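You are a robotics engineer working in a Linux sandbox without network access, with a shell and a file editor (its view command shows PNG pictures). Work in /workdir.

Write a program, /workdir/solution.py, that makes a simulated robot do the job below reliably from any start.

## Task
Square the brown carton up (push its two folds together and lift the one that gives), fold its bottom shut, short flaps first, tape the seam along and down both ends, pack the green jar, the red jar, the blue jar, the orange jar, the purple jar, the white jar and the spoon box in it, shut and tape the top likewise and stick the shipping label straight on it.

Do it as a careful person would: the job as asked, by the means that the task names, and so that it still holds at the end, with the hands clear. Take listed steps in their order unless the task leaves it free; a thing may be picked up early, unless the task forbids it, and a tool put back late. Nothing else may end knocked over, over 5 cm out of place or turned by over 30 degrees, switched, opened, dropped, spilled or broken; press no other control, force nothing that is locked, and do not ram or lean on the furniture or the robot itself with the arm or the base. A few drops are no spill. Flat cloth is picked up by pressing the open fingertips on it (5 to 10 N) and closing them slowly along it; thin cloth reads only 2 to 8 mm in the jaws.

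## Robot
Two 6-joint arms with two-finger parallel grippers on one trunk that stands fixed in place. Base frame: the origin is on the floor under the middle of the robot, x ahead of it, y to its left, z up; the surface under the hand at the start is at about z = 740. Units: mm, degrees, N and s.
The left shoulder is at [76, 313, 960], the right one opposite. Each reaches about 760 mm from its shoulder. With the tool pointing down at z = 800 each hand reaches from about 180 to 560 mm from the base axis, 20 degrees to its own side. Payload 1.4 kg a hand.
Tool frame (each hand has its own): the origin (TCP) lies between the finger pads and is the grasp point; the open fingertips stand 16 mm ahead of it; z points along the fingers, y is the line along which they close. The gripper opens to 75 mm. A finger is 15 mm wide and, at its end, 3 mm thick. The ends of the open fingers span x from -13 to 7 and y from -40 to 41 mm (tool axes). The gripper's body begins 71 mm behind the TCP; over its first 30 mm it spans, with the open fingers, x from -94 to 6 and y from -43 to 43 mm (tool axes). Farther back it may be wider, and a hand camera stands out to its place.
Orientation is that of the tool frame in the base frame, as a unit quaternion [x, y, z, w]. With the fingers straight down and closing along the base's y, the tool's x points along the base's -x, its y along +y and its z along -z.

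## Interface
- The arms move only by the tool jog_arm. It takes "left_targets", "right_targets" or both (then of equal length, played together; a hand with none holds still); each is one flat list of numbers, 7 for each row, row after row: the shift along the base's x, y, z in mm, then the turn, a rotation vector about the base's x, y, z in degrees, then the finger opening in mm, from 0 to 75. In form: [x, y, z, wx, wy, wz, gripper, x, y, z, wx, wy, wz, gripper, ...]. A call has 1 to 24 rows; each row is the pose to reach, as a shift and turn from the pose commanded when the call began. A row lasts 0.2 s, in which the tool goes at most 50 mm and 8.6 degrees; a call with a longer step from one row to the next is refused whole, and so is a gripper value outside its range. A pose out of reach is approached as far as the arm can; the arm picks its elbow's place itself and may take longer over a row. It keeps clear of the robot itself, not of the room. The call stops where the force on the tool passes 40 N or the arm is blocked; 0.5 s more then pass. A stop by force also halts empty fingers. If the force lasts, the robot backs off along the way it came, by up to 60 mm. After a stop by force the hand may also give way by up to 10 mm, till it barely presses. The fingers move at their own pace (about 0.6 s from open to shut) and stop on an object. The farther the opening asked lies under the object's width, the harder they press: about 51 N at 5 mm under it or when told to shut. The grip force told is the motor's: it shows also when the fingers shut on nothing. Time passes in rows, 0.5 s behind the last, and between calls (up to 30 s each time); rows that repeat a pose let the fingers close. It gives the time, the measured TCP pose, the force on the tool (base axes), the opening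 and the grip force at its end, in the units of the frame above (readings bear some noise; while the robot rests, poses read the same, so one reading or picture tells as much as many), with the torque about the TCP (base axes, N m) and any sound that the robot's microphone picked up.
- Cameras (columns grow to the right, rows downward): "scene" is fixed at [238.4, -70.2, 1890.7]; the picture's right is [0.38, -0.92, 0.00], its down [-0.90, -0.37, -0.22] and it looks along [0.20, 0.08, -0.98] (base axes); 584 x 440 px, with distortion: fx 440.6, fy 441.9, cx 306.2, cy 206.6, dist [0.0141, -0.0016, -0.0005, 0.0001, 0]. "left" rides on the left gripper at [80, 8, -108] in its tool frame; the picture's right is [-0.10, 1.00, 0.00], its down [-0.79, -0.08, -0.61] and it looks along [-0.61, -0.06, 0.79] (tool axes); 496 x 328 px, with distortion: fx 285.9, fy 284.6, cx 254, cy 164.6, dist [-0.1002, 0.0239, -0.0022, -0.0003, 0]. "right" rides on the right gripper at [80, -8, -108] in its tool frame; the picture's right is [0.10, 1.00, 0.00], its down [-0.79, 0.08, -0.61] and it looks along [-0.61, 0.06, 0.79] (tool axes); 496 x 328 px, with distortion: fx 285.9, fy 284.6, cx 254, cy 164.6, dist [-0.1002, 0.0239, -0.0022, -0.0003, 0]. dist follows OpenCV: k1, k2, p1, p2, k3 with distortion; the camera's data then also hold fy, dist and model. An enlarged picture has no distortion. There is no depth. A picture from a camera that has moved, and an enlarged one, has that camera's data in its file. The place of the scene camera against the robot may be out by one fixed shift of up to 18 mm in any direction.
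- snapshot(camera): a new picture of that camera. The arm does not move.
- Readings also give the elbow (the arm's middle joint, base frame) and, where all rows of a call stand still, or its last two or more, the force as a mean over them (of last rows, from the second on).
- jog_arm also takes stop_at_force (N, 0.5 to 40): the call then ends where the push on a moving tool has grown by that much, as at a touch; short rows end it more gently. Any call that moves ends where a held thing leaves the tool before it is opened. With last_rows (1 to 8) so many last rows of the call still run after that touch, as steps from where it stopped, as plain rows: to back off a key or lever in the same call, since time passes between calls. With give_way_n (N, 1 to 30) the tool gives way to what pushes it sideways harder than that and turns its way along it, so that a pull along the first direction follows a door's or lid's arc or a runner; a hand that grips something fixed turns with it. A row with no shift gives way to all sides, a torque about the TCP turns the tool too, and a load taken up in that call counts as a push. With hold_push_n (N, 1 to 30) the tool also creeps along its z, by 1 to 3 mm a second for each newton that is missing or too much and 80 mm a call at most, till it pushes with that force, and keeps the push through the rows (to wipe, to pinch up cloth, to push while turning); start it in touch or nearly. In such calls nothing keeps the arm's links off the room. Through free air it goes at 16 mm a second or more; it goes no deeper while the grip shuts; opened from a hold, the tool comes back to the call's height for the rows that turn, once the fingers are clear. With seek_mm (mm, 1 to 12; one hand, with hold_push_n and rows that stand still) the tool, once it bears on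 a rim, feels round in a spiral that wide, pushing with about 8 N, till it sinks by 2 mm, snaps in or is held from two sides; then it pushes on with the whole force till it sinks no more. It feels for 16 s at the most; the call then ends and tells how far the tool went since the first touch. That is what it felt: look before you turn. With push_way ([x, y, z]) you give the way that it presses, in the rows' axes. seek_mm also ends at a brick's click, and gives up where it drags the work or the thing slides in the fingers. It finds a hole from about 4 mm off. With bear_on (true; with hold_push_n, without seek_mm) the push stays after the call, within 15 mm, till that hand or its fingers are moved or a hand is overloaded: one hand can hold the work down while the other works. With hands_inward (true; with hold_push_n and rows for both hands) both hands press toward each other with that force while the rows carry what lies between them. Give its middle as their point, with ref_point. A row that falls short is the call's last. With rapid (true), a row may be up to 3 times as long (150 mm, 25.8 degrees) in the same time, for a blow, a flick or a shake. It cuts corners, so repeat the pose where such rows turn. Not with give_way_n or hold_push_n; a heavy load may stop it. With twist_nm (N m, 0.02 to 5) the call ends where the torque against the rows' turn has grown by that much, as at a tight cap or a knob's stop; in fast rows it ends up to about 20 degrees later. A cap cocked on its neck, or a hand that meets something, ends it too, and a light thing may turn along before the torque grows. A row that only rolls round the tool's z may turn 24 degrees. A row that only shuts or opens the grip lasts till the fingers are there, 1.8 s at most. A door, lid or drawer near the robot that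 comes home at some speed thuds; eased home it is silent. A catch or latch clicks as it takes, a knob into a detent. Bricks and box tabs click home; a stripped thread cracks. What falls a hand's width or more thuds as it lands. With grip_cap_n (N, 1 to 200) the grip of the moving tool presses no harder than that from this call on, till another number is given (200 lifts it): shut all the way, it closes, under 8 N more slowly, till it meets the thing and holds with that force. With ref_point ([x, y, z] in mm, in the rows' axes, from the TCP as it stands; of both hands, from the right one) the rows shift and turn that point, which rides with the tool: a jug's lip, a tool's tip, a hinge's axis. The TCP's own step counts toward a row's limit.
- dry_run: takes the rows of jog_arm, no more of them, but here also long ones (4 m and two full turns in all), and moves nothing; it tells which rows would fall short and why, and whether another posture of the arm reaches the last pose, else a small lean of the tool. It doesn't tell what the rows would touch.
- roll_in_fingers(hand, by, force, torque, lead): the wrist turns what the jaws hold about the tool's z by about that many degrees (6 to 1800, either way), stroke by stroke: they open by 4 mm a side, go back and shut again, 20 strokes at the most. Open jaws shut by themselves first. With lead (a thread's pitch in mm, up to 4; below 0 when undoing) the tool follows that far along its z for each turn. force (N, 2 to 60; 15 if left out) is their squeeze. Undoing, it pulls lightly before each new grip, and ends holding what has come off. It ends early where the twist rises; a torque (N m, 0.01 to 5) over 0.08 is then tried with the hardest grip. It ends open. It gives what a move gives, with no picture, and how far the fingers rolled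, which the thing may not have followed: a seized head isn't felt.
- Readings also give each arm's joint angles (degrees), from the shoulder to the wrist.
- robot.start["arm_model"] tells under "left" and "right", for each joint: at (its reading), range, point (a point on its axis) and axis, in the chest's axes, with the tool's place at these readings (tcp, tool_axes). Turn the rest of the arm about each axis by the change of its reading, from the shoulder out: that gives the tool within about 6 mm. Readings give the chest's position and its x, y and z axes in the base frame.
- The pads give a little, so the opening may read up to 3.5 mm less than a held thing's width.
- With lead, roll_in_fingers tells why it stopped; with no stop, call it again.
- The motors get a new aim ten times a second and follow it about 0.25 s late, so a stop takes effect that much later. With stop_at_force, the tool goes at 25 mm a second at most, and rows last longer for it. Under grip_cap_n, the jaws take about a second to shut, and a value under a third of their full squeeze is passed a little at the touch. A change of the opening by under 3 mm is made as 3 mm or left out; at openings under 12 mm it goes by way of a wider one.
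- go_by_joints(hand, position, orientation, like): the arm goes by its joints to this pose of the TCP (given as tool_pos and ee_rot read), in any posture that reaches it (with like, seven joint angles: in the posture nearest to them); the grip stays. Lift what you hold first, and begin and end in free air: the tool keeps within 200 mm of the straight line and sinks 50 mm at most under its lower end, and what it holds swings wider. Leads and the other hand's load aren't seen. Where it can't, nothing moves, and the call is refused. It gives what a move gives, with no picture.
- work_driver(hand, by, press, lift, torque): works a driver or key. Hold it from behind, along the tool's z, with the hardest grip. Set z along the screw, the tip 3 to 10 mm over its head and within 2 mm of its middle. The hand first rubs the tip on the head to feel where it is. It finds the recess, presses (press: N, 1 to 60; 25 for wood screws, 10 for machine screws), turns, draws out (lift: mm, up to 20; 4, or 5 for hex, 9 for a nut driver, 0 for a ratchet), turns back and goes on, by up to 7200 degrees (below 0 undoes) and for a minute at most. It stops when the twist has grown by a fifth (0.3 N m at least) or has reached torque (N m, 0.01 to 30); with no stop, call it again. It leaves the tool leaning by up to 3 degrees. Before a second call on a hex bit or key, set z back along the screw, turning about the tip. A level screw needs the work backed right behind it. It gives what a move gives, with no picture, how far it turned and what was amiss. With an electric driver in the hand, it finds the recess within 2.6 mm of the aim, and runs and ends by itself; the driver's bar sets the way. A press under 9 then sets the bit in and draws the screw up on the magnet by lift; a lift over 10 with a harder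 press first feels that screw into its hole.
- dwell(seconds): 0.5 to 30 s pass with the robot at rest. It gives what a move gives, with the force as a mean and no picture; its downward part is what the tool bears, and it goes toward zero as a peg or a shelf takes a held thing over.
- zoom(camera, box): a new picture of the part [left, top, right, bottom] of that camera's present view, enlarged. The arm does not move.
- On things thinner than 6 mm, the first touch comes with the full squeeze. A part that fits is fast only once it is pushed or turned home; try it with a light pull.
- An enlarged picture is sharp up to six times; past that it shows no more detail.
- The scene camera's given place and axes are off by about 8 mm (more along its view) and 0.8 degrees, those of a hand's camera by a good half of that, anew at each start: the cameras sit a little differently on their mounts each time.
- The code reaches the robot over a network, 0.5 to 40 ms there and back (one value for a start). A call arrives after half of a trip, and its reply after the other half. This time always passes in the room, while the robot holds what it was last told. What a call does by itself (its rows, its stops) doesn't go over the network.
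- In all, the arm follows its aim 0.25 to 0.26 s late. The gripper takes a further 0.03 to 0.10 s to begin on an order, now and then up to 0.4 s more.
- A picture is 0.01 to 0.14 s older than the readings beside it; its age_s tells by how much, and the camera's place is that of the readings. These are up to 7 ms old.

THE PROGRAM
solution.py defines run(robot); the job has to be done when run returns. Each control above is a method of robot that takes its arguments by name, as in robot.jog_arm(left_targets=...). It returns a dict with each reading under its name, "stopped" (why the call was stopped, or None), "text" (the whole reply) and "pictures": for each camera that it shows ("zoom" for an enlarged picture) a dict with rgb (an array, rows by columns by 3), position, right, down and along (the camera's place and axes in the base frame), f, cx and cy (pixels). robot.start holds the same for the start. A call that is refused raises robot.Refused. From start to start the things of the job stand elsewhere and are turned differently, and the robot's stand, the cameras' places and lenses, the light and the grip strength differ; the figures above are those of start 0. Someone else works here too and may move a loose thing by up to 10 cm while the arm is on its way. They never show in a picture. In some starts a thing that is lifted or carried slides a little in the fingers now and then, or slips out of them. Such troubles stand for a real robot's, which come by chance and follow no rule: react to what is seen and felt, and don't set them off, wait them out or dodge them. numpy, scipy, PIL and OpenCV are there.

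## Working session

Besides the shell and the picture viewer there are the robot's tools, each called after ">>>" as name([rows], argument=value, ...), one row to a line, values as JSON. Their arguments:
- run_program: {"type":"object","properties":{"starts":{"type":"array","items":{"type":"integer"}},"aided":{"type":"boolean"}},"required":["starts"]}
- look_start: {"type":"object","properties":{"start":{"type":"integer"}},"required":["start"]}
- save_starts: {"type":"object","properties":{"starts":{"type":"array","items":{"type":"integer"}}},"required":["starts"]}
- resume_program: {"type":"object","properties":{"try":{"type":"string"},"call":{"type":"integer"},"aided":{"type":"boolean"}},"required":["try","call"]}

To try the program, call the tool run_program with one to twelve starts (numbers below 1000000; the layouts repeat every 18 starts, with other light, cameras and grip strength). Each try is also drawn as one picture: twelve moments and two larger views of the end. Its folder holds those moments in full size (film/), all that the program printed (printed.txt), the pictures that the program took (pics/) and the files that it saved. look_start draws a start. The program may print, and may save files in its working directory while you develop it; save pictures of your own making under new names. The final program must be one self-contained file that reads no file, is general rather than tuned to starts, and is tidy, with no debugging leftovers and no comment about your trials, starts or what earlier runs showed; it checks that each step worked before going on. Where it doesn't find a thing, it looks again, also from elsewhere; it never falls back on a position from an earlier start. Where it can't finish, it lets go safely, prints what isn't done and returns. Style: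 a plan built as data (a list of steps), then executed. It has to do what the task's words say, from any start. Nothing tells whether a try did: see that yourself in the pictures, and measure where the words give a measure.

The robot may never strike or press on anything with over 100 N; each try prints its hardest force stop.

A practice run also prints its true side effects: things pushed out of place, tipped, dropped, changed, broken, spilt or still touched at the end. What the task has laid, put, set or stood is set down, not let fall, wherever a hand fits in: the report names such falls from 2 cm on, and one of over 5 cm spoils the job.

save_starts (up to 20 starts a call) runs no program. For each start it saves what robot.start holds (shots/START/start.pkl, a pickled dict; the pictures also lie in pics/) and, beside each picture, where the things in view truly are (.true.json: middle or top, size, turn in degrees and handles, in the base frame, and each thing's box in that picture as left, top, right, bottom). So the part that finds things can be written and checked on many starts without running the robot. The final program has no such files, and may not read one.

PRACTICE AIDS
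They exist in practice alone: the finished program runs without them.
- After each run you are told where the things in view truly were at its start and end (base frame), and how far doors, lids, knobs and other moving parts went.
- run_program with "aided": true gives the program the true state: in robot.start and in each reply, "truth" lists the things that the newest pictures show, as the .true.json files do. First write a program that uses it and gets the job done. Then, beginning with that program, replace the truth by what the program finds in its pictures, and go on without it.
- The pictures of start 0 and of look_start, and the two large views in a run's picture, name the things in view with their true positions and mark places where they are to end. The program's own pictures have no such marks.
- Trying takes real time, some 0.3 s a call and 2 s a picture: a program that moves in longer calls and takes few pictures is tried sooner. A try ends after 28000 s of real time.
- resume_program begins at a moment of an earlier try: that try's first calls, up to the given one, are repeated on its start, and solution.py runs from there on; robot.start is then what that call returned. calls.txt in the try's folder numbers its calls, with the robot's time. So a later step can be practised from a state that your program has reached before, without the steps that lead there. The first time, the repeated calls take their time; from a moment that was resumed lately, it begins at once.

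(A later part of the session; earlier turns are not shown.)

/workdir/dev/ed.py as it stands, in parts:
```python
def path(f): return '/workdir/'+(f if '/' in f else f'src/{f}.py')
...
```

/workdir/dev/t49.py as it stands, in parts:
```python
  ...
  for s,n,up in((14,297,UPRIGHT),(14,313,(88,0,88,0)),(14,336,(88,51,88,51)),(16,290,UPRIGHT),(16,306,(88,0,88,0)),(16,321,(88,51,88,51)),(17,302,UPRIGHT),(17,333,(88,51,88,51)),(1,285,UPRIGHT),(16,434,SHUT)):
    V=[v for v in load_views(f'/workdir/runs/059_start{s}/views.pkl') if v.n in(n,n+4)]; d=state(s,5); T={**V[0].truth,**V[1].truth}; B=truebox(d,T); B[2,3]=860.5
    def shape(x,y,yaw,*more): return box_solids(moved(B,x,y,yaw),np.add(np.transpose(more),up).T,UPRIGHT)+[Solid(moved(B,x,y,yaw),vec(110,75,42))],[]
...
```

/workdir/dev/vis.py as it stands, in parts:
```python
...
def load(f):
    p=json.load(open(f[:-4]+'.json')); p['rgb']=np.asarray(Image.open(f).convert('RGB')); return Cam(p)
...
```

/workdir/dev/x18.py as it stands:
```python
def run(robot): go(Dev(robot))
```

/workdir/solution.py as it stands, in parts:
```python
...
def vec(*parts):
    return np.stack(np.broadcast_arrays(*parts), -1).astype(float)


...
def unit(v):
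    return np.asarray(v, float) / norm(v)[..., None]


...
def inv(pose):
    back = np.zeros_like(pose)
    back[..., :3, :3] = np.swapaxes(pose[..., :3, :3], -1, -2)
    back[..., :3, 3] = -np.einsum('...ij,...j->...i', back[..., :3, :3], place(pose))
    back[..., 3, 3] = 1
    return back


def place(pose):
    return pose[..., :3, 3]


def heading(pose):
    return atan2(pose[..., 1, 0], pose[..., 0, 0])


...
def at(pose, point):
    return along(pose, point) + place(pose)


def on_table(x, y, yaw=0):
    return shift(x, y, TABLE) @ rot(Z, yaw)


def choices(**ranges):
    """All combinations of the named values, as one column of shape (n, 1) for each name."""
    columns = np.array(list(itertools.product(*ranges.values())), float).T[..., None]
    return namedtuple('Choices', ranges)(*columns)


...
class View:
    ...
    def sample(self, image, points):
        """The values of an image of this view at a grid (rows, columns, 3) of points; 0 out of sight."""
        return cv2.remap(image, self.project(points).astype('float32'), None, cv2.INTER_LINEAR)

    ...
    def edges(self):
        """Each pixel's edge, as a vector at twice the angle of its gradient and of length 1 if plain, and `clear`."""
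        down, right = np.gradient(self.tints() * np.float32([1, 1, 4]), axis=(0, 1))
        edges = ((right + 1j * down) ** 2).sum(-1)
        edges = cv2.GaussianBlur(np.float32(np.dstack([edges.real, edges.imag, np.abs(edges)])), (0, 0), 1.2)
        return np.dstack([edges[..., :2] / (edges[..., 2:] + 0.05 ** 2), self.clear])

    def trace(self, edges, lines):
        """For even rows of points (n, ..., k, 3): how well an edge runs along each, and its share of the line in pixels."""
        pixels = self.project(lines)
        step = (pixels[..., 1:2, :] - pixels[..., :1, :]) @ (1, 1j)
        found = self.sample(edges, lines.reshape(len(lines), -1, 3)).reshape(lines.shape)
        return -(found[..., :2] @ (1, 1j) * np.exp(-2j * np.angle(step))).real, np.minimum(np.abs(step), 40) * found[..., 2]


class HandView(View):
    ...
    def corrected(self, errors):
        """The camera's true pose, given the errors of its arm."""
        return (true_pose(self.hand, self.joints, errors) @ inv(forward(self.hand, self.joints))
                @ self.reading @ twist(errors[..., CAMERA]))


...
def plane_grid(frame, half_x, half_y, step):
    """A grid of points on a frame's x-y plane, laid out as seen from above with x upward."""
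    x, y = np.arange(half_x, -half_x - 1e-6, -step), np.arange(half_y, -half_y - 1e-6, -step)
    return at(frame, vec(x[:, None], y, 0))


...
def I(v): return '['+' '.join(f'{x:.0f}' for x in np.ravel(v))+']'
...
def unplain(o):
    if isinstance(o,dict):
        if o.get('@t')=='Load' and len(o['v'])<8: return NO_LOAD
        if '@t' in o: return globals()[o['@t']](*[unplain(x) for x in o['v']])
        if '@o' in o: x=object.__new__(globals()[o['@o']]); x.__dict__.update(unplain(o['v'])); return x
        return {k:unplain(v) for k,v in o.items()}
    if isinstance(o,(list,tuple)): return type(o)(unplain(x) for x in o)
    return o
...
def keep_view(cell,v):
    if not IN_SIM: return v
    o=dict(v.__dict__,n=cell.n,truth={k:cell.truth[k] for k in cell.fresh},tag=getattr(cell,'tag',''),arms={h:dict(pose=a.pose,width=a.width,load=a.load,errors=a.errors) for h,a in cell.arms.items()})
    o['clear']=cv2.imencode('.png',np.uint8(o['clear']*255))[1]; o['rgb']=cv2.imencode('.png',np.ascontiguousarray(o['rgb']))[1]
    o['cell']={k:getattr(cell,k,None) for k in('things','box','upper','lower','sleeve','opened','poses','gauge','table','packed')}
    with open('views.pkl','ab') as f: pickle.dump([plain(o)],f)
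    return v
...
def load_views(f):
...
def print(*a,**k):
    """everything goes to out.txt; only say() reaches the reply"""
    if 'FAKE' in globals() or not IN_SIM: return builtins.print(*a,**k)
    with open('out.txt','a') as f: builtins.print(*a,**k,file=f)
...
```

```bash
cd /workdir; cat src/o_pack.py src/p_label.py
```

```text
# ---------------------------------------------------------------------------------------------
# Packing. An item's frame lies in the middle of its foot.
# ---------------------------------------------------------------------------------------------

SPOON_BOX = 'spoon box'
ITEMS = ('green jar', 'red jar', 'blue jar', 'orange jar', 'purple jar', 'white jar', SPOON_BOX)
JAR_RADIUS, JAR_HEIGHT, SPOON_SIZE = 24, 56, vec(115, 34, 32)
FLOOR, WORK = -SHORT_WALL / 2, vec(410, -20, TABLE)
# Where each item is lowered into the box and where it is slid to, x toward the left hand.
PATTERN = (((60, 10), (85, 27)), ((45, -20), (85, -27)), ((10, 15), (37.5, 27)), ((-3, -20), (37.5, -27)),
           ((-36, 15), (-10.5, 27)), ((-50, -20), (-10.5, -27)), ((-80, 0), (-67, 0)))


def item_solids(name, pose):
    if name == SPOON_BOX:
        return [block(pose, SPOON_SIZE * vec(-0.5, -0.5, 0), SPOON_SIZE * vec(0.5, 0.5, 1))]
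    return [drum(pose, JAR_RADIUS, JAR_HEIGHT)]


def item_balls(name):
    if name == SPOON_BOX:
        return vec(np.linspace(-42, 42, 5), 0, 17, 17)
    return vec(0, 0, vec(24, 36), 24)


def item_width(name):
    return SPOON_SIZE[1] if name == SPOON_BOX else 2 * JAR_RADIUS


Hold = namedtuple('Hold', 'lean offset depth')


def item_grasp(name, hold, tilt=0):
    """The tool's pose on an item: leaning, off its middle, the pads this deep under its top."""
    height = SPOON_SIZE[2] if name == SPOON_BOX else JAR_HEIGHT
    return (shift(-hold.offset, 0, height - hold.depth) @ rot(X, tilt) @ rot(Y, -hold.lean) @ DOWN
            @ shift(0, 0, 8 - TIP))


def packing_holds(name):
    if name == SPOON_BOX:
        return [Hold(lean, offset, 6) for lean in (-8, 0, 10, 20) for offset in (20, 32, 44)]
    return [Hold(lean, 0, 10) for lean in (-16, -8, 0, 8, 16, 24)]


def moving_holds(name):
    if name == SPOON_BOX:
        return [Hold(lean, offset, 13) for lean in (0, 15, -15, 30, 45) for offset in (0, -35, 35)]
    return [Hold(lean, 0, 18 - lean / 6) for lean in (0, 15, -15, 30, 42, 52, 58, 63)]


def item_spins(name):
    return range(0, 360, 180 if name == SPOON_BOX else 15)


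def table_options(cell, hand, name, pose, hold, taking=True):
    """Ways down to an item's place on the table, and back up. The jaws straighten a skew spoon box."""
    slack = (0, -12, 12, -25, 25) if name == SPOON_BOX and taking else (0,)
    c = choices(spin=item_spins(name), opening=(75, item_width(name) + 14), slant=(0, 0.6), skew=slack,
                tilt=slack if hold.depth > 10 else (0,))
    away = unit((place(pose) - place(cell.things['carton'][0].pose)) * (X + Y))
    lifts = shift(vec(85, 45, 15, 0)[:, None] * (Z + c.slant[..., None] * away))
    offset = shift(-hold.offset, 0, 0)
    poses = lifts @ pose @ rot(Z, c.spin) @ offset @ rot(Z, c.skew) @ inv(offset) @ item_grasp(name, hold, c.tilt)
    own = gap(carried(lifts[:, :2] @ pose, item_balls(name)), cell.solids('table', name)).min(-1)
    cost = (75 - c.opening) / 60 * (1 + np.abs(c.skew)) + (np.abs(c.skew) + np.abs(c.tilt)) / 40 + c.slant / 4
    return cell.options(hand, poses, c.opening, np.where(own > 0, cost.ravel(), np.inf), without=[name])


def floor(box):
    """The frame in the middle of the box's floor, x toward the left hand."""
    return box @ rot(Z, 90 * sides_by_hand(box, SHORT_FLAPS)['left']) @ shift(0, 0, FLOOR)


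def packed_pose(box, name):
    return floor(box) @ shift(*PATTERN[ITEMS.index(name)][1], 0) @ rot(Z, 90)


def pack_options(cell, hand, name, hold):
    """Ways to lower an item into the box and slide it to its place, nudging its neighbours along."""
    c = choices(spin=item_spins(name), tilt=(0, -8, 8) if name == SPOON_BOX else (0,), back=(0, -8, 12))
    start, end = PATTERN[ITEMS.index(name)]
    entry = -60 * SIDE[hand]
    stops = np.array([(entry, 0, 175), (start[0], start[1] / 2, 100), (*start, 42), (*end, 5),
                      (*end, 3 * (name == SPOON_BOX)), (*end, 30), (end[0], 0, 90), (entry, 0, 150)])
    stops = stops - c.back[..., None] * np.isin(range(8), (1, 2))[:, None] * X
    grasp = item_grasp(name, hold, c.tilt)
    poses = floor(cell.box) @ shift(stops) @ rot(Z, 90 + c.spin) @ grasp
    packed = ITEMS[:ITEMS.index(name)]
    inside = [solid for other in packed for solid in item_solids(other, packed_pose(cell.box, other))]
    around = cell.solids('table', name, *packed)
    fingers, own = carried(poses, finger_balls(item_width(name))), carried(poses @ inv(grasp), item_balls(name))
    free = np.min([gap(carried(poses, HAND_BODY), around + inside).min(-1), gap(fingers, around).min(-1) + 5,
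                   gap(fingers[:, 2], inside) + 3, gap(own[:, 2], around + inside)], 0)
    nudge = np.maximum(0, -gap(fingers[:, 4], inside))
    merits = merit(joint_room(cell.arms[hand].joints_for(poses)).min(-1), 2 * free) - nudge / 20
    merits = merits - np.ravel(np.abs(c.tilt) + np.abs(c.back)) / 100
    return [Option(merits[n], n, poses[n], 0) for n in np.argsort(-merits)[:1] if np.isfinite(merits[n])]


def take_item(cell, hand, name, hold, option):
    """Picks an item up, after a last look at it from just above."""
    pose, way = cell.poses[name], option.way
    cell.travel(hand, way[0], option.opening[0])
    if hold.lean < 35:
        found = item_search(cell, name)([take_view(cell, hand)], pose, 12)
        off = place(found.pose - pose)
        print('item check', found.sure, off)  #dbg
        expect(found.sure and norm(off) < 8, f'the {name} is no longer where it was')
        way = shift(off / 2) @ way
    pick_up(cell, hand, Load(name, way, option.opening[0], item_grasp(name, hold), item_width(name), 1.2, 0 * Z, item_balls(name)))


def bare_spots(cell, name):
    """Places of the table for an item, away from the work and near the left hand, the best first."""
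    c = choices(x=range(180, 660, 25), y=range(-300, 600, 25), yaw=range(0, 180, 45 if name == SPOON_BOX else 180))
    spots = on_table(c.x, c.y, c.yaw)[:, 0]
    room = gap(carried(spots, item_balls(name)), cell.solids('table', name))
    costs = (np.abs(norm((place(spots) - BASE['left'])[:, :2]) - 340) / 120 - np.minimum(room, 60) / 25
             + np.maximum(0, 330 - norm(place(spots) - WORK)) / 70)
    usable = (room > 20) & (cell.inside_table(place(spots)) > 15)
    return spots[usable][np.argsort(costs[usable])]


def move_item(cell, name, suits):
    """Sets an item down on a bare place of the table whose pose `suits`."""
    takes = [(options[0].merit - abs(hold.lean) / 150, hand, hold, options[0])
             for hand in HANDS for hold in moving_holds(name)
             if (options := table_options(cell, hand, name, cell.poses[name], hold))]
    expect(takes, f'the {name} is out of reach')
    takes = sorted(takes, key=lambda take: -take[0])[:3]
    spots, plans = bare_spots(cell, name), []
    while len(spots) and len(plans) < 3 and top(plans)[0] < GOOD:
        score, plan = top((weakest(score, puts[0].merit), (hand, hold, take, puts[0])) for score, hand, hold, take in takes
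                          if (puts := table_options(cell, hand, name, spots[0], hold, taking=False)))
        if plan and suits(spots[0]):
            plans.append((score, plan))
        spots = spots[norm(place(spots) - place(spots[0])) + np.abs(heading(spots) - heading(spots[0])) > 40]
    hand, hold, take, put = best(*plans)
    print('move', name, hand, hold, take.merit.round(2), put.merit.round(2), I(place(put.way[-1])))  #dbg
    take_item(cell, hand, name, hold, take)
    cell.travel(hand, put.way[0])
    put_down(cell, hand, put.way, put.opening[0], put.way[-2::-1])
    cell.go_home(hand)
    find_item(cell, name)


def packing_ways(cell, name):
    """The best few ways into the box for an item: hand, hold and option."""
    puts = [(hand, hold, options[0]) for hand in HANDS for hold in packing_holds(name)
            if (options := pack_options(cell, hand, name, hold))]
    return sorted(puts, key=lambda put: -put[2].merit)[:6]


def plan_pick(cell, name, pose, puts):
    """The best way to take an item from this pose so that it can go in by one of the ways `puts`."""
    return top((weakest(put.merit, takes[0].merit), (hand, hold, takes[0], put)) for hand, hold, put in puts
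               if (takes := table_options(cell, hand, name, pose, hold)))


def pack_item(cell, name):
    """Puts an item in its place in the box, first setting it nearer if need be."""
    puts = packing_ways(cell, name)
    expect(puts, f'there is no room in the carton for the {name}')
    wanted = min(FAIR, puts[0][2].merit - 0.3)
    if plan_pick(cell, name, cell.poses[name], puts)[0] < wanted:
        move_item(cell, name, lambda pose: plan_pick(cell, name, pose, puts)[0] > wanted)
    hand, hold, take, put = best(plan_pick(cell, name, cell.poses[name], puts))
    print('pack', name, hand, hold, take.merit.round(2), put.merit.round(2))  #dbg
    take_item(cell, hand, name, hold, take)
    cell.travel(hand, put.way[0])
    expect_unmoved(cell)
    put_down(cell, hand, put.way[:5], item_width(name) + 5, put.way[5:])
    cell.packed.append(name)
    del cell.things[name]
    cell.go_home(hand)


# ---------------------------------------------------------------------------------------------
# The label. Its frame lies in its middle, x along it from the free end toward the feeder.
# ---------------------------------------------------------------------------------------------

LABEL_LONG, LABEL_WIDE, LABEL_FREE, LABEL_LEVEL = 114, 76, 28, 75
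LABEL_BEND = shift(LABEL_FREE - LABEL_LONG / 2, 0, 2)


def feeder_solids(label):
    return [block(label, (-33, -60, -LABEL_LEVEL), (85, 60, -1))]


def label_solid(label):
    return block(label, (-LABEL_LONG / 2, -LABEL_WIDE / 2, 0), (LABEL_LONG / 2, LABEL_WIDE / 2, 0.2))


def label_pinches():
    """Tool poses that pinch the label's free end, in a frame on the line where that end bends."""
    c = choices(y=(-20, 0, 20), swing=range(-60, 61, 15), dip=(20, 30, 40), roll=(-90, 90))
    pinches = (rot(Y, c.dip) @ shift(-16, c.y, 0) @ rot(Z, c.swing) @ rot(Y, -90) @ rot(Z, c.roll)
               @ DOWN @ shift(0, 0, -TIP))
    return pinches, (c.dip / 60 + np.abs(c.swing) / 200).ravel() - 0.6


def label_goals(box):
    """Places for the label: on one long flap, its long side along the seam."""
    return [lid(box) @ rot(Z, turn) @ shift(0, y, 0) for turn in (0, 180) for y in (-33, 33)]


def wipe_options(cell, hand, goal, start, end):
    """Ways to stroke along the label with shut fingertips that trail behind the hand."""
    c = choices(spin=range(0, 360, 30), lean=(5, 20, 35, 50), tilt=range(-45, 46, 15))
    stops = shift(vec(start, start, start, end, end), 0, vec(50, 15, 0, 0, 50))
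    poses = (goal @ stops @ rot(X, c.tilt) @ rot(Y, np.sign(end - start) * c.lean) @ rot(Z, c.spin)
             @ DOWN @ shift(-1, 0, -TIP))
    return cell.options(hand, poses, 0, np.hypot(c.lean - 25, c.tilt) / 200, without=['carton'],
                        touched=[lid_solid(lid(cell.box))])


def label_takes(cell):
    """For each pinch the way to it, level at first, and that way's merit."""
    feeder = cell.poses[FEEDER]
    takes = feeder @ LABEL_BEND @ label_pinches()[0]
    level = shift(0, 0, place(feeder)[2] - at(takes, TIP * Z)[..., 2]) @ takes
    takes = np.concatenate([shift(along(feeder, -35 * X)) @ level, level, takes], 1)
    return takes, merit(*cell.room('right', takes, 26, without=[FEEDER], touched=cell.things[FEEDER]))


def plan_label(cell):
    """The right hand's ways to lay the label on the box and to wipe it, and the left hand's hold on it."""
    (pinches, cost), load = label_pinches(), cell.arms['right'].load
    if load.name == LABEL:
        pinches, cost = load.grasp[None, None], 0
    else:
        cost = cost + np.maximum(0, 2 - label_takes(cell)[1])
    hanging, heights = LABEL_LONG - LABEL_FREE, vec(80, 55, 36, 18, 2)
    rolling = shift(LABEL_LONG / 2 - np.sqrt(hanging ** 2 - np.minimum(heights, 55) ** 2), 0, heights)
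    rolling = np.array([*rolling, shift(-28, 0, 4) @ rolling[-1], shift(-60, 0, 50) @ rolling[-1]])
    plans = []
    for goal in label_goals(cell.box):
        lays = cell.options('right', goal @ rolling @ pinches, 10, cost,
                            without=['carton'], touched=[lid_solid(lid(cell.box))])
        wipes = wipe_options(cell, 'right', goal, -5, -LABEL_LONG / 2 - 5)
        for lay in lays[:8:2]:
            busy = arm_balls('right', lay.way[4:], 10)
            holds = press_options(cell, 'left', goal, [(45, -15), (45, 15)], 0, busy, 10)
            score, ways = cell.pair([hold._replace(way=hold.way[-1:], opening=0, number=n)
                                     for n, hold in enumerate(holds)], wipes)
            if ways:
                plans.append((weakest(lay.merit, score), (lay, ways['right'], holds[ways['left'].number])))
    return top(plans)


def take_label(cell):
    """Pinches the label's free end and peels it off the feeder."""
    number = best(plan_label(cell))[0].number
    way, feeder = label_takes(cell)[0][number], cell.poses[FEEDER]
    cell.travel('right', way[0], 26)
    cell.move(speed=10, hold=1, right=map(Aim, way[1:]))
    cell.grip('right', 0)
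    cell.move(speed=10, right=[Aim(shift(along(feeder, step)) @ way[-1]) for step in ((-5, 0, 12), (-30, 0, 100))])
    drooping = carried(rot(Y, 40), vec(vec(20, 55, 90).repeat(2), [-28, 28] * 3, 0, 15))
    cell.arms['right'].load = Load(LABEL, shift(0, 0, vec(100, 20, 5)) @ way[-1], 26, label_pinches()[0][number, 0],
                                   0, 0, 0 * Z, drooping)
    cell.handled.add(LABEL)
    held_rep(cell, 'right', 'peeled')  #dbg


def stick_label(cell):
    """Rolls the label onto the lid from its far end and strokes it down."""
    arm = cell.arms['right']
    lay, wipe, hold = best(plan_label(cell))
    print('label', lay.merit, wipe.merit, hold.merit)  #dbg
    cell.travel('right', lay.way[0])
    expect_unmoved(cell)
    label_rep(cell, 'over')  #dbg
    arm.load = NO_LOAD
    cell.move(speed=7, hold=1, right=map(Aim, lay.way[1:5]))
    label_rep(cell, 'laid')  #dbg
    cell.travel('left', hold.way[0], 0)
    bear_down(cell, 'left', hold, 12)
    cell.grip('right', 8)
    cell.move(speed=7, right=map(Aim, lay.way[5:]))
    label_rep(cell, 'out')  #dbg
    cell.travel('right', wipe.way[0], 0)
    cell.move(speed=8, right=[Aim(pose, 0, -force * Z) for pose, force in zip(wipe.way, (0, 0, 4, 4, 0))])
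    label_rep(cell, 'wiped')  #dbg
    cell.go_home('right')
    let_up(cell, 'left')
    cell.go_home('left')
```

```bash
cd /workdir; cat dev/off.py dev/offs.sh dev/offr.sh dev/fake.py dev/b.sh dev/ed.py; cat /tmp/e.py | head -5; ls shots; ls runs | tail -30
```

```text
"""plans the whole job offline from a recorded 'seen' state: no physics, perception assumed right.  off.py START [first [last]]"""
import sys,glob,pickle,os,time,numpy as np
sys.path.insert(0,'/workdir'); import solution as S
start=sys.argv[1]; first=int(sys.argv[2]) if len(sys.argv)>2 else 3; last=int(sys.argv[3]) if len(sys.argv)>3 else 99
os.makedirs(f'/tmp/off{start}',exist_ok=True); os.chdir(f'/tmp/off{start}')
f=f'state_{first}.pkl' if first>3 else (sorted(glob.glob(f'/workdir/runs/*_start{start}/state_3.pkl')) or glob.glob(f'/workdir/runs/058_start{start}/state_seen.pkl'))[-1]
if len(sys.argv)>4: f=glob.glob(f'/workdir/runs/{sys.argv[4]}_start{start}/state_{first}.pkl')[0]
d=object.__new__(S.Dev); d.__dict__.update(S.unplain(pickle.load(open(f,'rb')))); d.log=[]; d.or_else=[]
for a in d.arms.values(): a.stopped=False
if 'items' in d.__dict__:
    d.poses=dict(d.items); d.handled=set(); d.sounds=''; d.poses[S.GUN]=d.gun; d.poses[S.FEEDER]=d.label; d.things[S.GUN]=d.things.pop('gun'); d.things[S.FEEDER]=d.things.pop('feeder'); del d.items
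if 'seen' in f: d.flat=d.sleeve; d.bottom_up=False; d.table=S.footing(d,('carton',FEEDER,*S.ITEMS))
class Fake:
    class Refused(Exception): pass
    def __init__(s): s.T={h:a.command for h,a in d.arms.items()}; s.r={'t':d.t}; s.jog_arm(**{h+'_targets':[0]*6+[a.opening] for h,a in d.arms.items()})
    def jog_arm(s,**kw):
        for h in S.HANDS:
            if h+'_targets' in kw:
                rows=np.reshape(kw[h+'_targets'],(-1,7)); n=len(rows); r=rows[-1]; T=S.twist([0,0,0,*r[3:6]])@s.T[h]; T[:3,3]=s.T[h][:3,3]+r[:3]; s.T[h]=T; q=S.inverse(h,T)
                s.r.update({h+'_tool_pos':list(T[:3,3]),h+'_ee_rot':list(S.Rotation.from_matrix(T[:3,:3]).as_quat()),h+'_width':r[6],h+'_joint angles':[*q[:2],0,*q[2:]]})
        s.r.update(t=s.r['t']+.5+.2*n,stopped=None,text='',pictures={}); return dict(s.r)
    def dwell(s,seconds): return dict(s.r,**{h+'_mean force':[0,0,0] for h in S.HANDS})
d.robot=Fake(); S.FAKE=True; S.TRIES=1
def expect(ok,msg):
    if not ok and ('room' in msg or 'reach' in msg): raise S.Trouble(msg)
S.expect=expect; nop=lambda *a,**k:None
S.find_box=lambda c:np.array(c.upper); S.expect_unmoved=S.held_rep=S.pack_rep=S.take_view=S.tape_rep=S.label_rep=nop
S.find_sleeve=S.find_item=S.find_label=lambda c,*a:c.go_home(*S.HANDS); S.find_gun=lambda c:c.go_home('right')
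S.item_search=S.gun_search=lambda *a:(lambda v,near,r:S.Found(near,True)); S.Dev.zoom_at=S.Dev.st=S.Dev.ang=S.Dev.snap=nop; S.Dev.grip=lambda c,h,o:(S.Cell.grip(c,h,o),np.nan)[1]; S.holds_on=lambda a:True; S.Dev.catch_up=S.Dev.press=lambda *a,**k:0
_p=S.push_flaps; S.push_flaps=lambda *a:(_p(*a),[0,0])[1]
S.go(d,first,last)
#!/bin/bash
# offs.sh "starts" [first [last]] -> /tmp/offN.txt
cd /workdir; export OMP_NUM_THREADS=1 OPENBLAS_NUM_THREADS=1
echo $1 | tr ' ' '\n' | xargs -P2 -I{} sh -c "python3 dev/off.py {} $2 $3 > /tmp/off{}.txt 2>&1"
#!/bin/bash
for s in $1; do echo -n "$s: "; grep -h "^==\|^stand\|^move\|FAIL\|^done\|CRASH\|Error" /tmp/off$s.txt | sed 's/^== \([0-9]*\).*/@\1/; s/^stand /s/; s/^move \([a-z]*\).*/M\1/' | tr '\n' ' ' | sed 's/\(@[0-9]* \)*\(@[0-9]* \)/\2/g; s/s-inf /s/g' | cut -c1-400; tail -1 /tmp/off$s.txt | sed 's/memory//'; done
"""runs solution.py against a kinematic stand-in (no physics) to catch errors"""
import sys,pickle,numpy as np,os
sys.path.insert(0,'/workdir'); os.chdir('/tmp')
import solution as S
class Fake:
    class Refused(Exception): pass
    def __init__(s,start):
        s.start=pickle.load(open(f'/workdir/shots/{start}/start.pkl','rb'))
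        sys.path.insert(0,'/workdir/dev'); import lay
        s.start['truth']=list({**lay.truth(11),**lay.truth(start)}.values()); s.r=dict(s.start); s.T={h:S.Arm(h,s.start).reading for h in S.HANDS}; s.rows=0
    def jog_arm(s,**kw):
        n=0
        for h in S.HANDS:
            if h+'_targets' in kw:
                rows=np.reshape(kw[h+'_targets'],(-1,7)); n=len(rows); r=rows[-1]; T=S.twist([0,0,0,*r[3:6]])@s.T[h]; T[:3,3]=s.T[h][:3,3]+r[:3]; s.T[h]=T; q=S.inverse(h,T)
                s.r.update({h+'_tool_pos':list(T[:3,3]),h+'_ee_rot':list(S.Rotation.from_matrix(T[:3,:3]).as_quat()),h+'_width':r[6],h+'_joint angles':[*q[:2],0,*q[2:]]})
        s.r.update(t=s.r['t']+.5+.2*n,stopped=None,text='',pictures={}); return dict(s.r)
    def snapshot(s,camera): return dict(s.r,pictures=s.start['pictures'])
    def zoom(s,camera,box): return dict(s.r,pictures={'zoom':s.start['pictures'][camera]})
    def dwell(s,seconds): return dict(s.r,**{h+'_mean force':[0,0,0] for h in S.HANDS})
S.FAKE=True; S.expect=lambda *a:None
_res=S.resume
def resume(robot,run,name):
    d=_res(robot,run,name); robot.start['truth']=robot.r['truth']=list(d.truth.values()); robot.T={h:a.command for h,a in d.arms.items()}
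    robot.jog_arm(**{h+'_targets':[0,0,0,0,0,0,a.opening] for h,a in d.arms.items()}); return d
S.resume=resume
S.run(Fake(int(sys.argv[1]) if len(sys.argv)>1 else 6))
#!/bin/bash
# b.sh experiment.py -> solution.py from src modules + aids + experiment
cd /workdir; cat src/[a-y]*.py dev/aid.py "$@" > solution.py; python3 -m py_compile solution.py
def path(f): return '/workdir/'+(f if '/' in f else f'src/{f}.py')
def sub(f,a,b,n=1):
    f=path(f); s=open(f).read(); assert s.count(a)>=1,(f,a); assert n==0 or s.count(a)==n,(f,a,s.count(a)); open(f,'w').write(s.replace(a,b))
def between(f,a,b,new):
    """replaces from the start of a up to (not including) b; b=None: to the end"""
    f=path(f); s=open(f).read(); assert s.count(a)==1,(f,a,s.count(a)); i=s.index(a); j=len(s) if b is None else s.index(b,i+1); open(f,'w').write(s[:i]+new+s[j:])
import sys; sys.path.insert(0,'/workdir/dev')
from ed import *
sub('e_sight','''        return np.float32(tints - table)
''','''        return np.float32(tints - table)

0
1
10
11
12
13
14
15
16
17
2
3
4
5
6
7
8
9
058_start5
058_start6
058_start7
058_start8
058_start9
059_start1
059_start12
059_start13
059_start14
059_start15
059_start16
059_start17
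059_start4
060_start1
060_start12
060_start13
060_start14
060_start16
060_start17
060_start4
060_start6
061_start6
062_start1
062_start12
062_start14
062_start15
062_start16
062_start17
062_start4
062_start6
```

```bash
cd /workdir; python3 - <<'E'
import cv2,numpy as np,glob
ims=[]
for s in range(18):
    f=glob.glob(f'shots/{s}/pics/*scene.png') or glob.glob(f'shots/{s}/*scene.png') or glob.glob(f'shots/{s}/**/*scene*.png',recursive=True)
    im=cv2.resize(cv2.imread(f[0]),(292,220),interpolation=cv2.INTER_AREA); cv2.putText(im,str(s),(5,20),0,0.7,(0,0,255),2); ims.append(im)
cv2.imwrite('pics/m.png',np.vstack([np.hstack(ims[i:i+6]) for i in range(0,18,6)]))
E
```

```text
(no output)
```

View /workdir/pics/m.png

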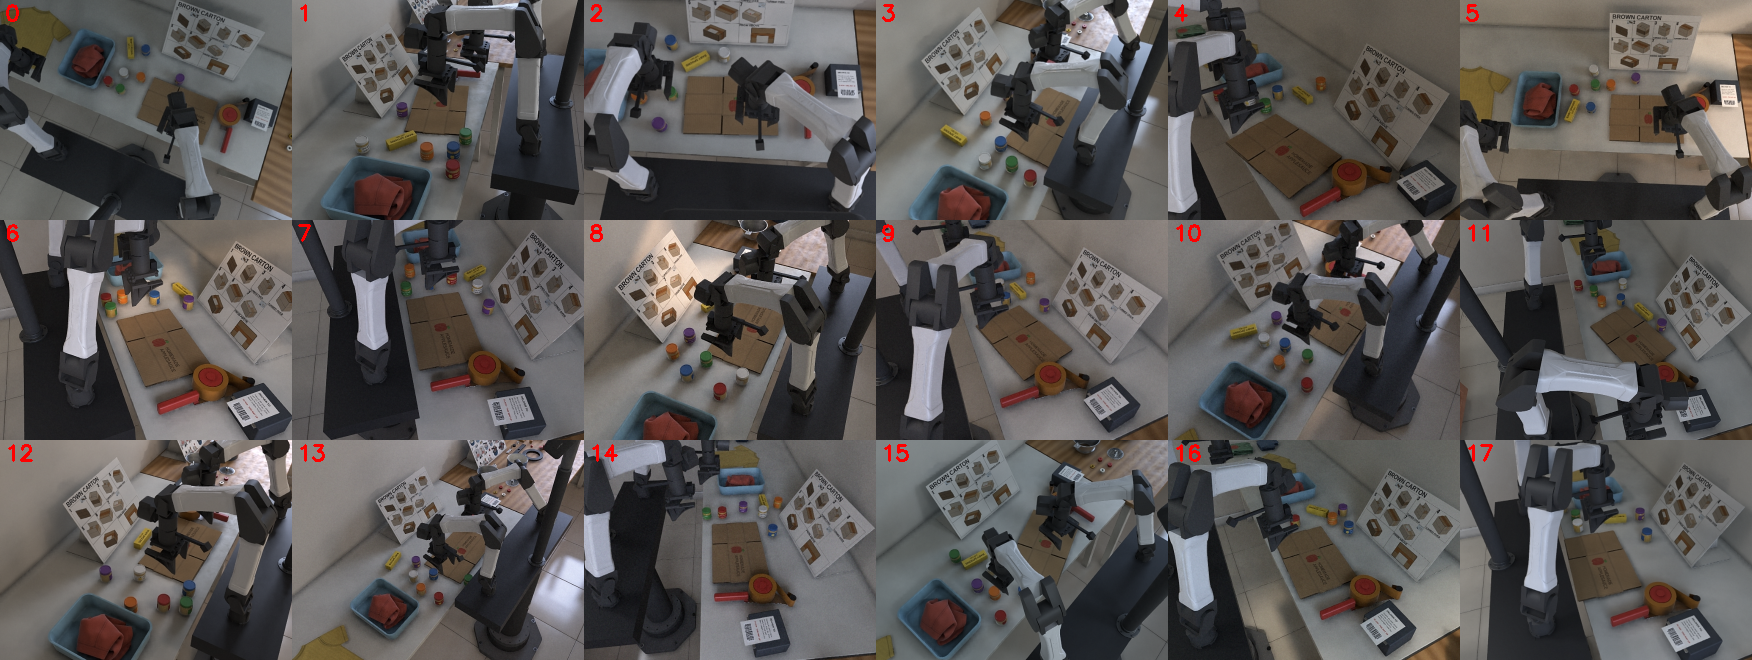

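```bash
cd /workdir; ls runs/*/views.pkl | tr '\n' ' '; cat > /tmp/t1.py <<'E'
import sys,glob,pickle,time; sys.path.insert(0,'/workdir')
from solution import *
import solution as S
ims=[]
def table_edge(views,near):
    y=np.arange(-400,501,30.)
    c=choices(x=np.arange(120,400,2.),yaw=np.arange(-30,31,1.))
    lines=at(on_table(c.x,0,c.yaw),vec(0,y,0))
    tot=0;w=0
    for v in views:
        s,l=v.trace(v.edges(),lines); tot=tot+(s*l).sum(-1); w=w+l.sum(-1)
    sc=tot/(w+300); n=sc.argmax()
    far=np.abs(c.x.ravel()-c.x[n,0])>15
    return c.x[n,0],c.yaw[n,0],sc[n],sc[far].max(),w[n]
for s in range(18):
    f=[g for g in sorted(glob.glob(f'/workdir/runs/05[78]_start{s}/views.pkl')+glob.glob(f'/workdir/runs/059_start{s}/views.pkl'))][-1]
    V=[v for v in load_views(f)][:46]
    st=glob.glob(f.replace('views.pkl','state_3.pkl'))+glob.glob(f.replace('views.pkl','state_seen.pkl'))
    d=unplain(pickle.load(open(st[0],'rb')))
    V=[v for v in V if isinstance(v,HandView)]
    for v in V: v.pose=v.corrected(d['arms'][v.hand].errors)
    t=time.time(); r=table_edge(V,None); 
    E=on_table(r[0],0,r[1]); 
    print(s,len(V),np.round(r,2).tolist(),'board',I(at(inv(E),place(d['board']))[:2]),round(heading(d['board'])-r[1]),'flat',I(at(inv(E),at(d['sleeve'],-75*Y))[:2]),round(heading(d['sleeve'])-r[1]),round(time.time()-t,1))
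    g=plane_grid(on_table(420,50),350,600,4); a=0;w=1e-6
    for v in V:
        k=v.sample(v.clear,g)*unit(place(v.pose)-g)[...,2]**4; a=a+k[...,None]*v.sample(v.rgb,g); w=w+k
    im=np.uint8(np.clip(a/w[...,None]*1.3,0,255))[...,::-1].copy()
    for y in(-450,-150,150,450):
        p=at(E,(0,y,0)); cv2.circle(im,(int((650-p[1])/4),int((770-p[0])/4)),2,(0,0,255),-1)
    cv2.putText(im,str(s),(5,20),0,0.7,(0,0,255),2); ims.append(im)
cv2.imwrite('/workdir/pics/m.png',np.vstack([np.hstack(ims[i:i+6]) for i in range(0,18,6)]))
E
dev/b.sh dev/x18.py; python3 /tmp/t1.py
```

```text
runs/057_start0/views.pkl runs/057_start11/views.pkl runs/057_start14/views.pkl runs/057_start3/views.pkl runs/058_start0/views.pkl runs/058_start1/views.pkl runs/058_start10/views.pkl runs/058_start11/views.pkl runs/058_start2/views.pkl runs/058_start3/views.pkl runs/058_start4/views.pkl runs/058_start5/views.pkl runs/058_start6/views.pkl runs/058_start7/views.pkl runs/058_start8/views.pkl runs/058_start9/views.pkl runs/059_start1/views.pkl runs/059_start14/views.pkl runs/059_start15/views.pkl runs/059_start16/views.pkl runs/059_start17/views.pkl runs/060_start1/views.pkl runs/060_start12/views.pkl runs/060_start13/views.pkl runs/060_start14/views.pkl runs/060_start16/views.pkl runs/060_start17/views.pkl runs/060_start4/views.pkl runs/060_start6/views.pkl runs/062_start1/views.pkl runs/062_start12/views.pkl runs/062_start14/views.pkl runs/062_start15/views.pkl runs/062_start16/views.pkl runs/062_start17/views.pkl runs/062_start4/views.pkl runs/062_start6/views.pkl 0 39 [294.0, 0.0, 0.62, 0.52, 3630.21] board [429 -118] 1 flat [176 -124] 0 3.0
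1 46 [254.0, 0.0, 0.47, 0.43, 3718.65] board [397 -69] -2 flat [205 -10] 8 3.1
2 39 [202.0, 0.0, 0.53, 0.43, 3921.94] board [464 67] 2 flat [202 61] 2 2.6
3 43 [158.0, 0.0, 0.41, 0.31, 7964.45] board [453 85] 2 flat [108 146] -6 3.5Traceback (most recent call last):
  File "/tmp/t1.py", line 19, in <module>
    d=unplain(pickle.load(open(st[0],'rb')))
                               ~~^^^
IndexError: list index out of range
```

```bash
cd /workdir; sed -i 's#^    f=\[g for g in.*#    f=[g for g in sorted(glob.glob(f"/workdir/runs/0[56]*_start{s}/views.pkl")) if glob.glob(g.replace("views.pkl","state_3.pkl"))+glob.glob(g.replace("views.pkl","state_seen.pkl"))][0]#; s/\]\[:46\]/][:44]/' /tmp/t1.py; python3 /tmp/t1.py
```

```text
Traceback (most recent call last):
  File "/tmp/t1.py", line 21, in <module>
    for v in V: v.pose=v.corrected(d['arms'][v.hand].errors)
                       ~~~~~~~~~~~^^^^^^^^^^^^^^^^^^^^^^^^^^
  File "/workdir/solution.py", line 873, in corrected
    return (true_pose(self.hand, self.joints, errors) @ inv(forward(self.hand, self.joints))
            ~~~~~~~~~^^^^^^^^^^^^^^^^^^^^^^^^^^^^^^^^
  File "/workdir/solution.py", line 349, in true_pose
    return foot_error(hand, errors) @ forward(hand, joints + errors[..., JOINTS] + flex(hand, joints))
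           ~~~~~~~~~~^^^^^^^^^^^^^^
  File "/workdir/solution.py", line 344, in foot_error
    return shift(BASE[hand]) @ twist(errors[..., FOOT]) @ shift(-BASE[hand])
                               ~~~~~^^^^^^^^^^^^^^^^^^^
  File "/workdir/solution.py", line 85, in twist
    pose[..., :3, :3] = Rotation.from_rotvec(numbers[..., 3:6], degrees=True).as_matrix()
                        ~~~~~~~~~~~~~~~~~~~~^^^^^^^^^^^^^^^^^^^^^^^^^^^^^^^^^
  File "scipy/spatial/transform/_rotation.pyx", line 1280, in scipy.spatial.transform._rotation.Rotation.from_rotvec
ValueError: Expected `rot_vec` to have shape (3,) or (N, 3), got (0,)
```

View /workdir/pics/m.png

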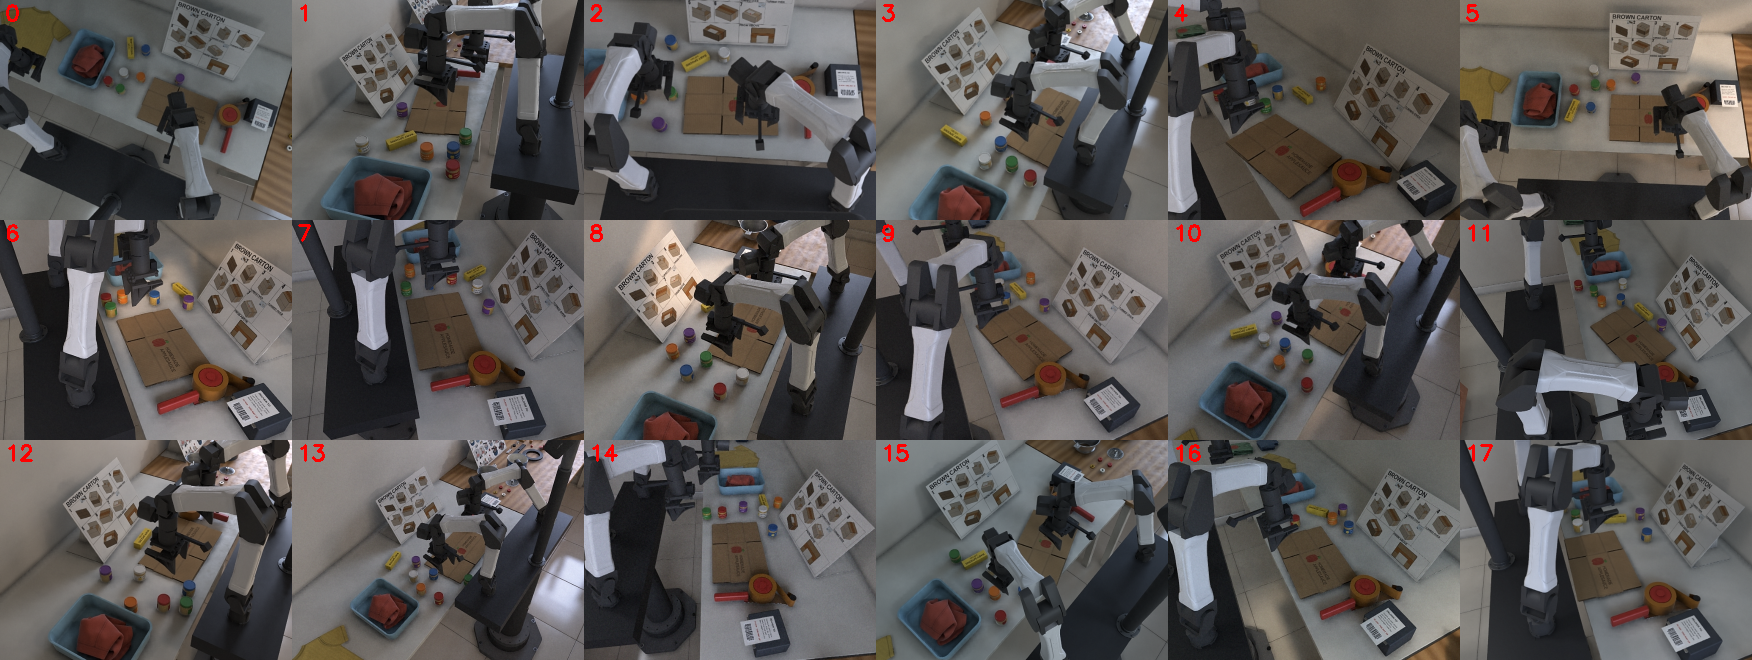

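```bash
cd /workdir; sed -i 's#runs/0\[56\]\*_start{s}/views.pkl")) if #runs/0[56]*_start{s}/views.pkl")) if "/057" not in g and #' /tmp/t1.py; python3 /tmp/t1.py
```

```text
0 39 [294.0, 0.0, 0.62, 0.52, 3630.21] board [429 -118] 1 flat [176 -124] 0 3.4
1 44 [254.0, 0.0, 0.47, 0.43, 3600.85] board [397 -69] -2 flat [205 -10] 8 2.9
2 39 [202.0, 0.0, 0.53, 0.43, 3921.94] board [464 67] 2 flat [202 61] 2 2.5
3 43 [158.0, 0.0, 0.41, 0.31, 7964.45] board [453 85] 2 flat [108 146] -6 2.6
4 43 [294.0, 0.0, 0.6, 0.33, 4289.42] board [408 -88] -3 flat [133 -18] 12 2.8
5 39 [304.0, 0.0, 0.56, 0.44, 4416.29] board [428 -102] 1 flat [175 -116] 1 2.5
6 39 [190.0, 0.0, 0.55, 0.36, 4237.89] board [429 -72] 2 flat [174 -67] 0 2.9
7 39 [136.0, 1.0, 0.52, 0.36, 3311.84] board [432 -69] 2 flat [166 -67] -1 3.1
8 41 [202.0, 0.0, 0.52, 0.3, 5278.27] board [458 -6] 1 flat [154 -13] -2 3.2
9 42 [244.0, 0.0, 0.52, 0.34, 3029.85] board [425 48] 8 flat [199 84] 14 2.6
10 43 [168.0, -6.0, 0.32, 0.31, 5606.45] board [451 119] -3 flat [123 65] 2 2.5
11 44 [240.0, 0.0, 0.44, 0.37, 2859.92] board [449 95] 4 flat [234 73] 23 2.7
12 43 [194.0, 0.0, 0.56, 0.5, 3748.62] board [442 29] 3 flat [192 -21] -2 2.8
13 43 [186.0, 0.0, 0.43, 0.29, 5909.87] board [461 66] 2 flat [161 101] 2 3.0
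14 44 [346.0, 0.0, 0.66, 0.41, 4227.3] board [437 6] 9 flat [171 -22] 0 2.9
15 44 [304.0, 0.0, 0.49, 0.43, 4865.28] board [460 -80] 0 flat [151 -124] 20 3.6
16 44 [346.0, 0.0, 0.58, 0.37, 4921.8] board [433 -126] 4 flat [151 -59] -3 3.5
17 44 [188.0, -3.0, 0.38, 0.18, 5807.62] board [457 62] 3 flat [123 10] 0 2.9
```

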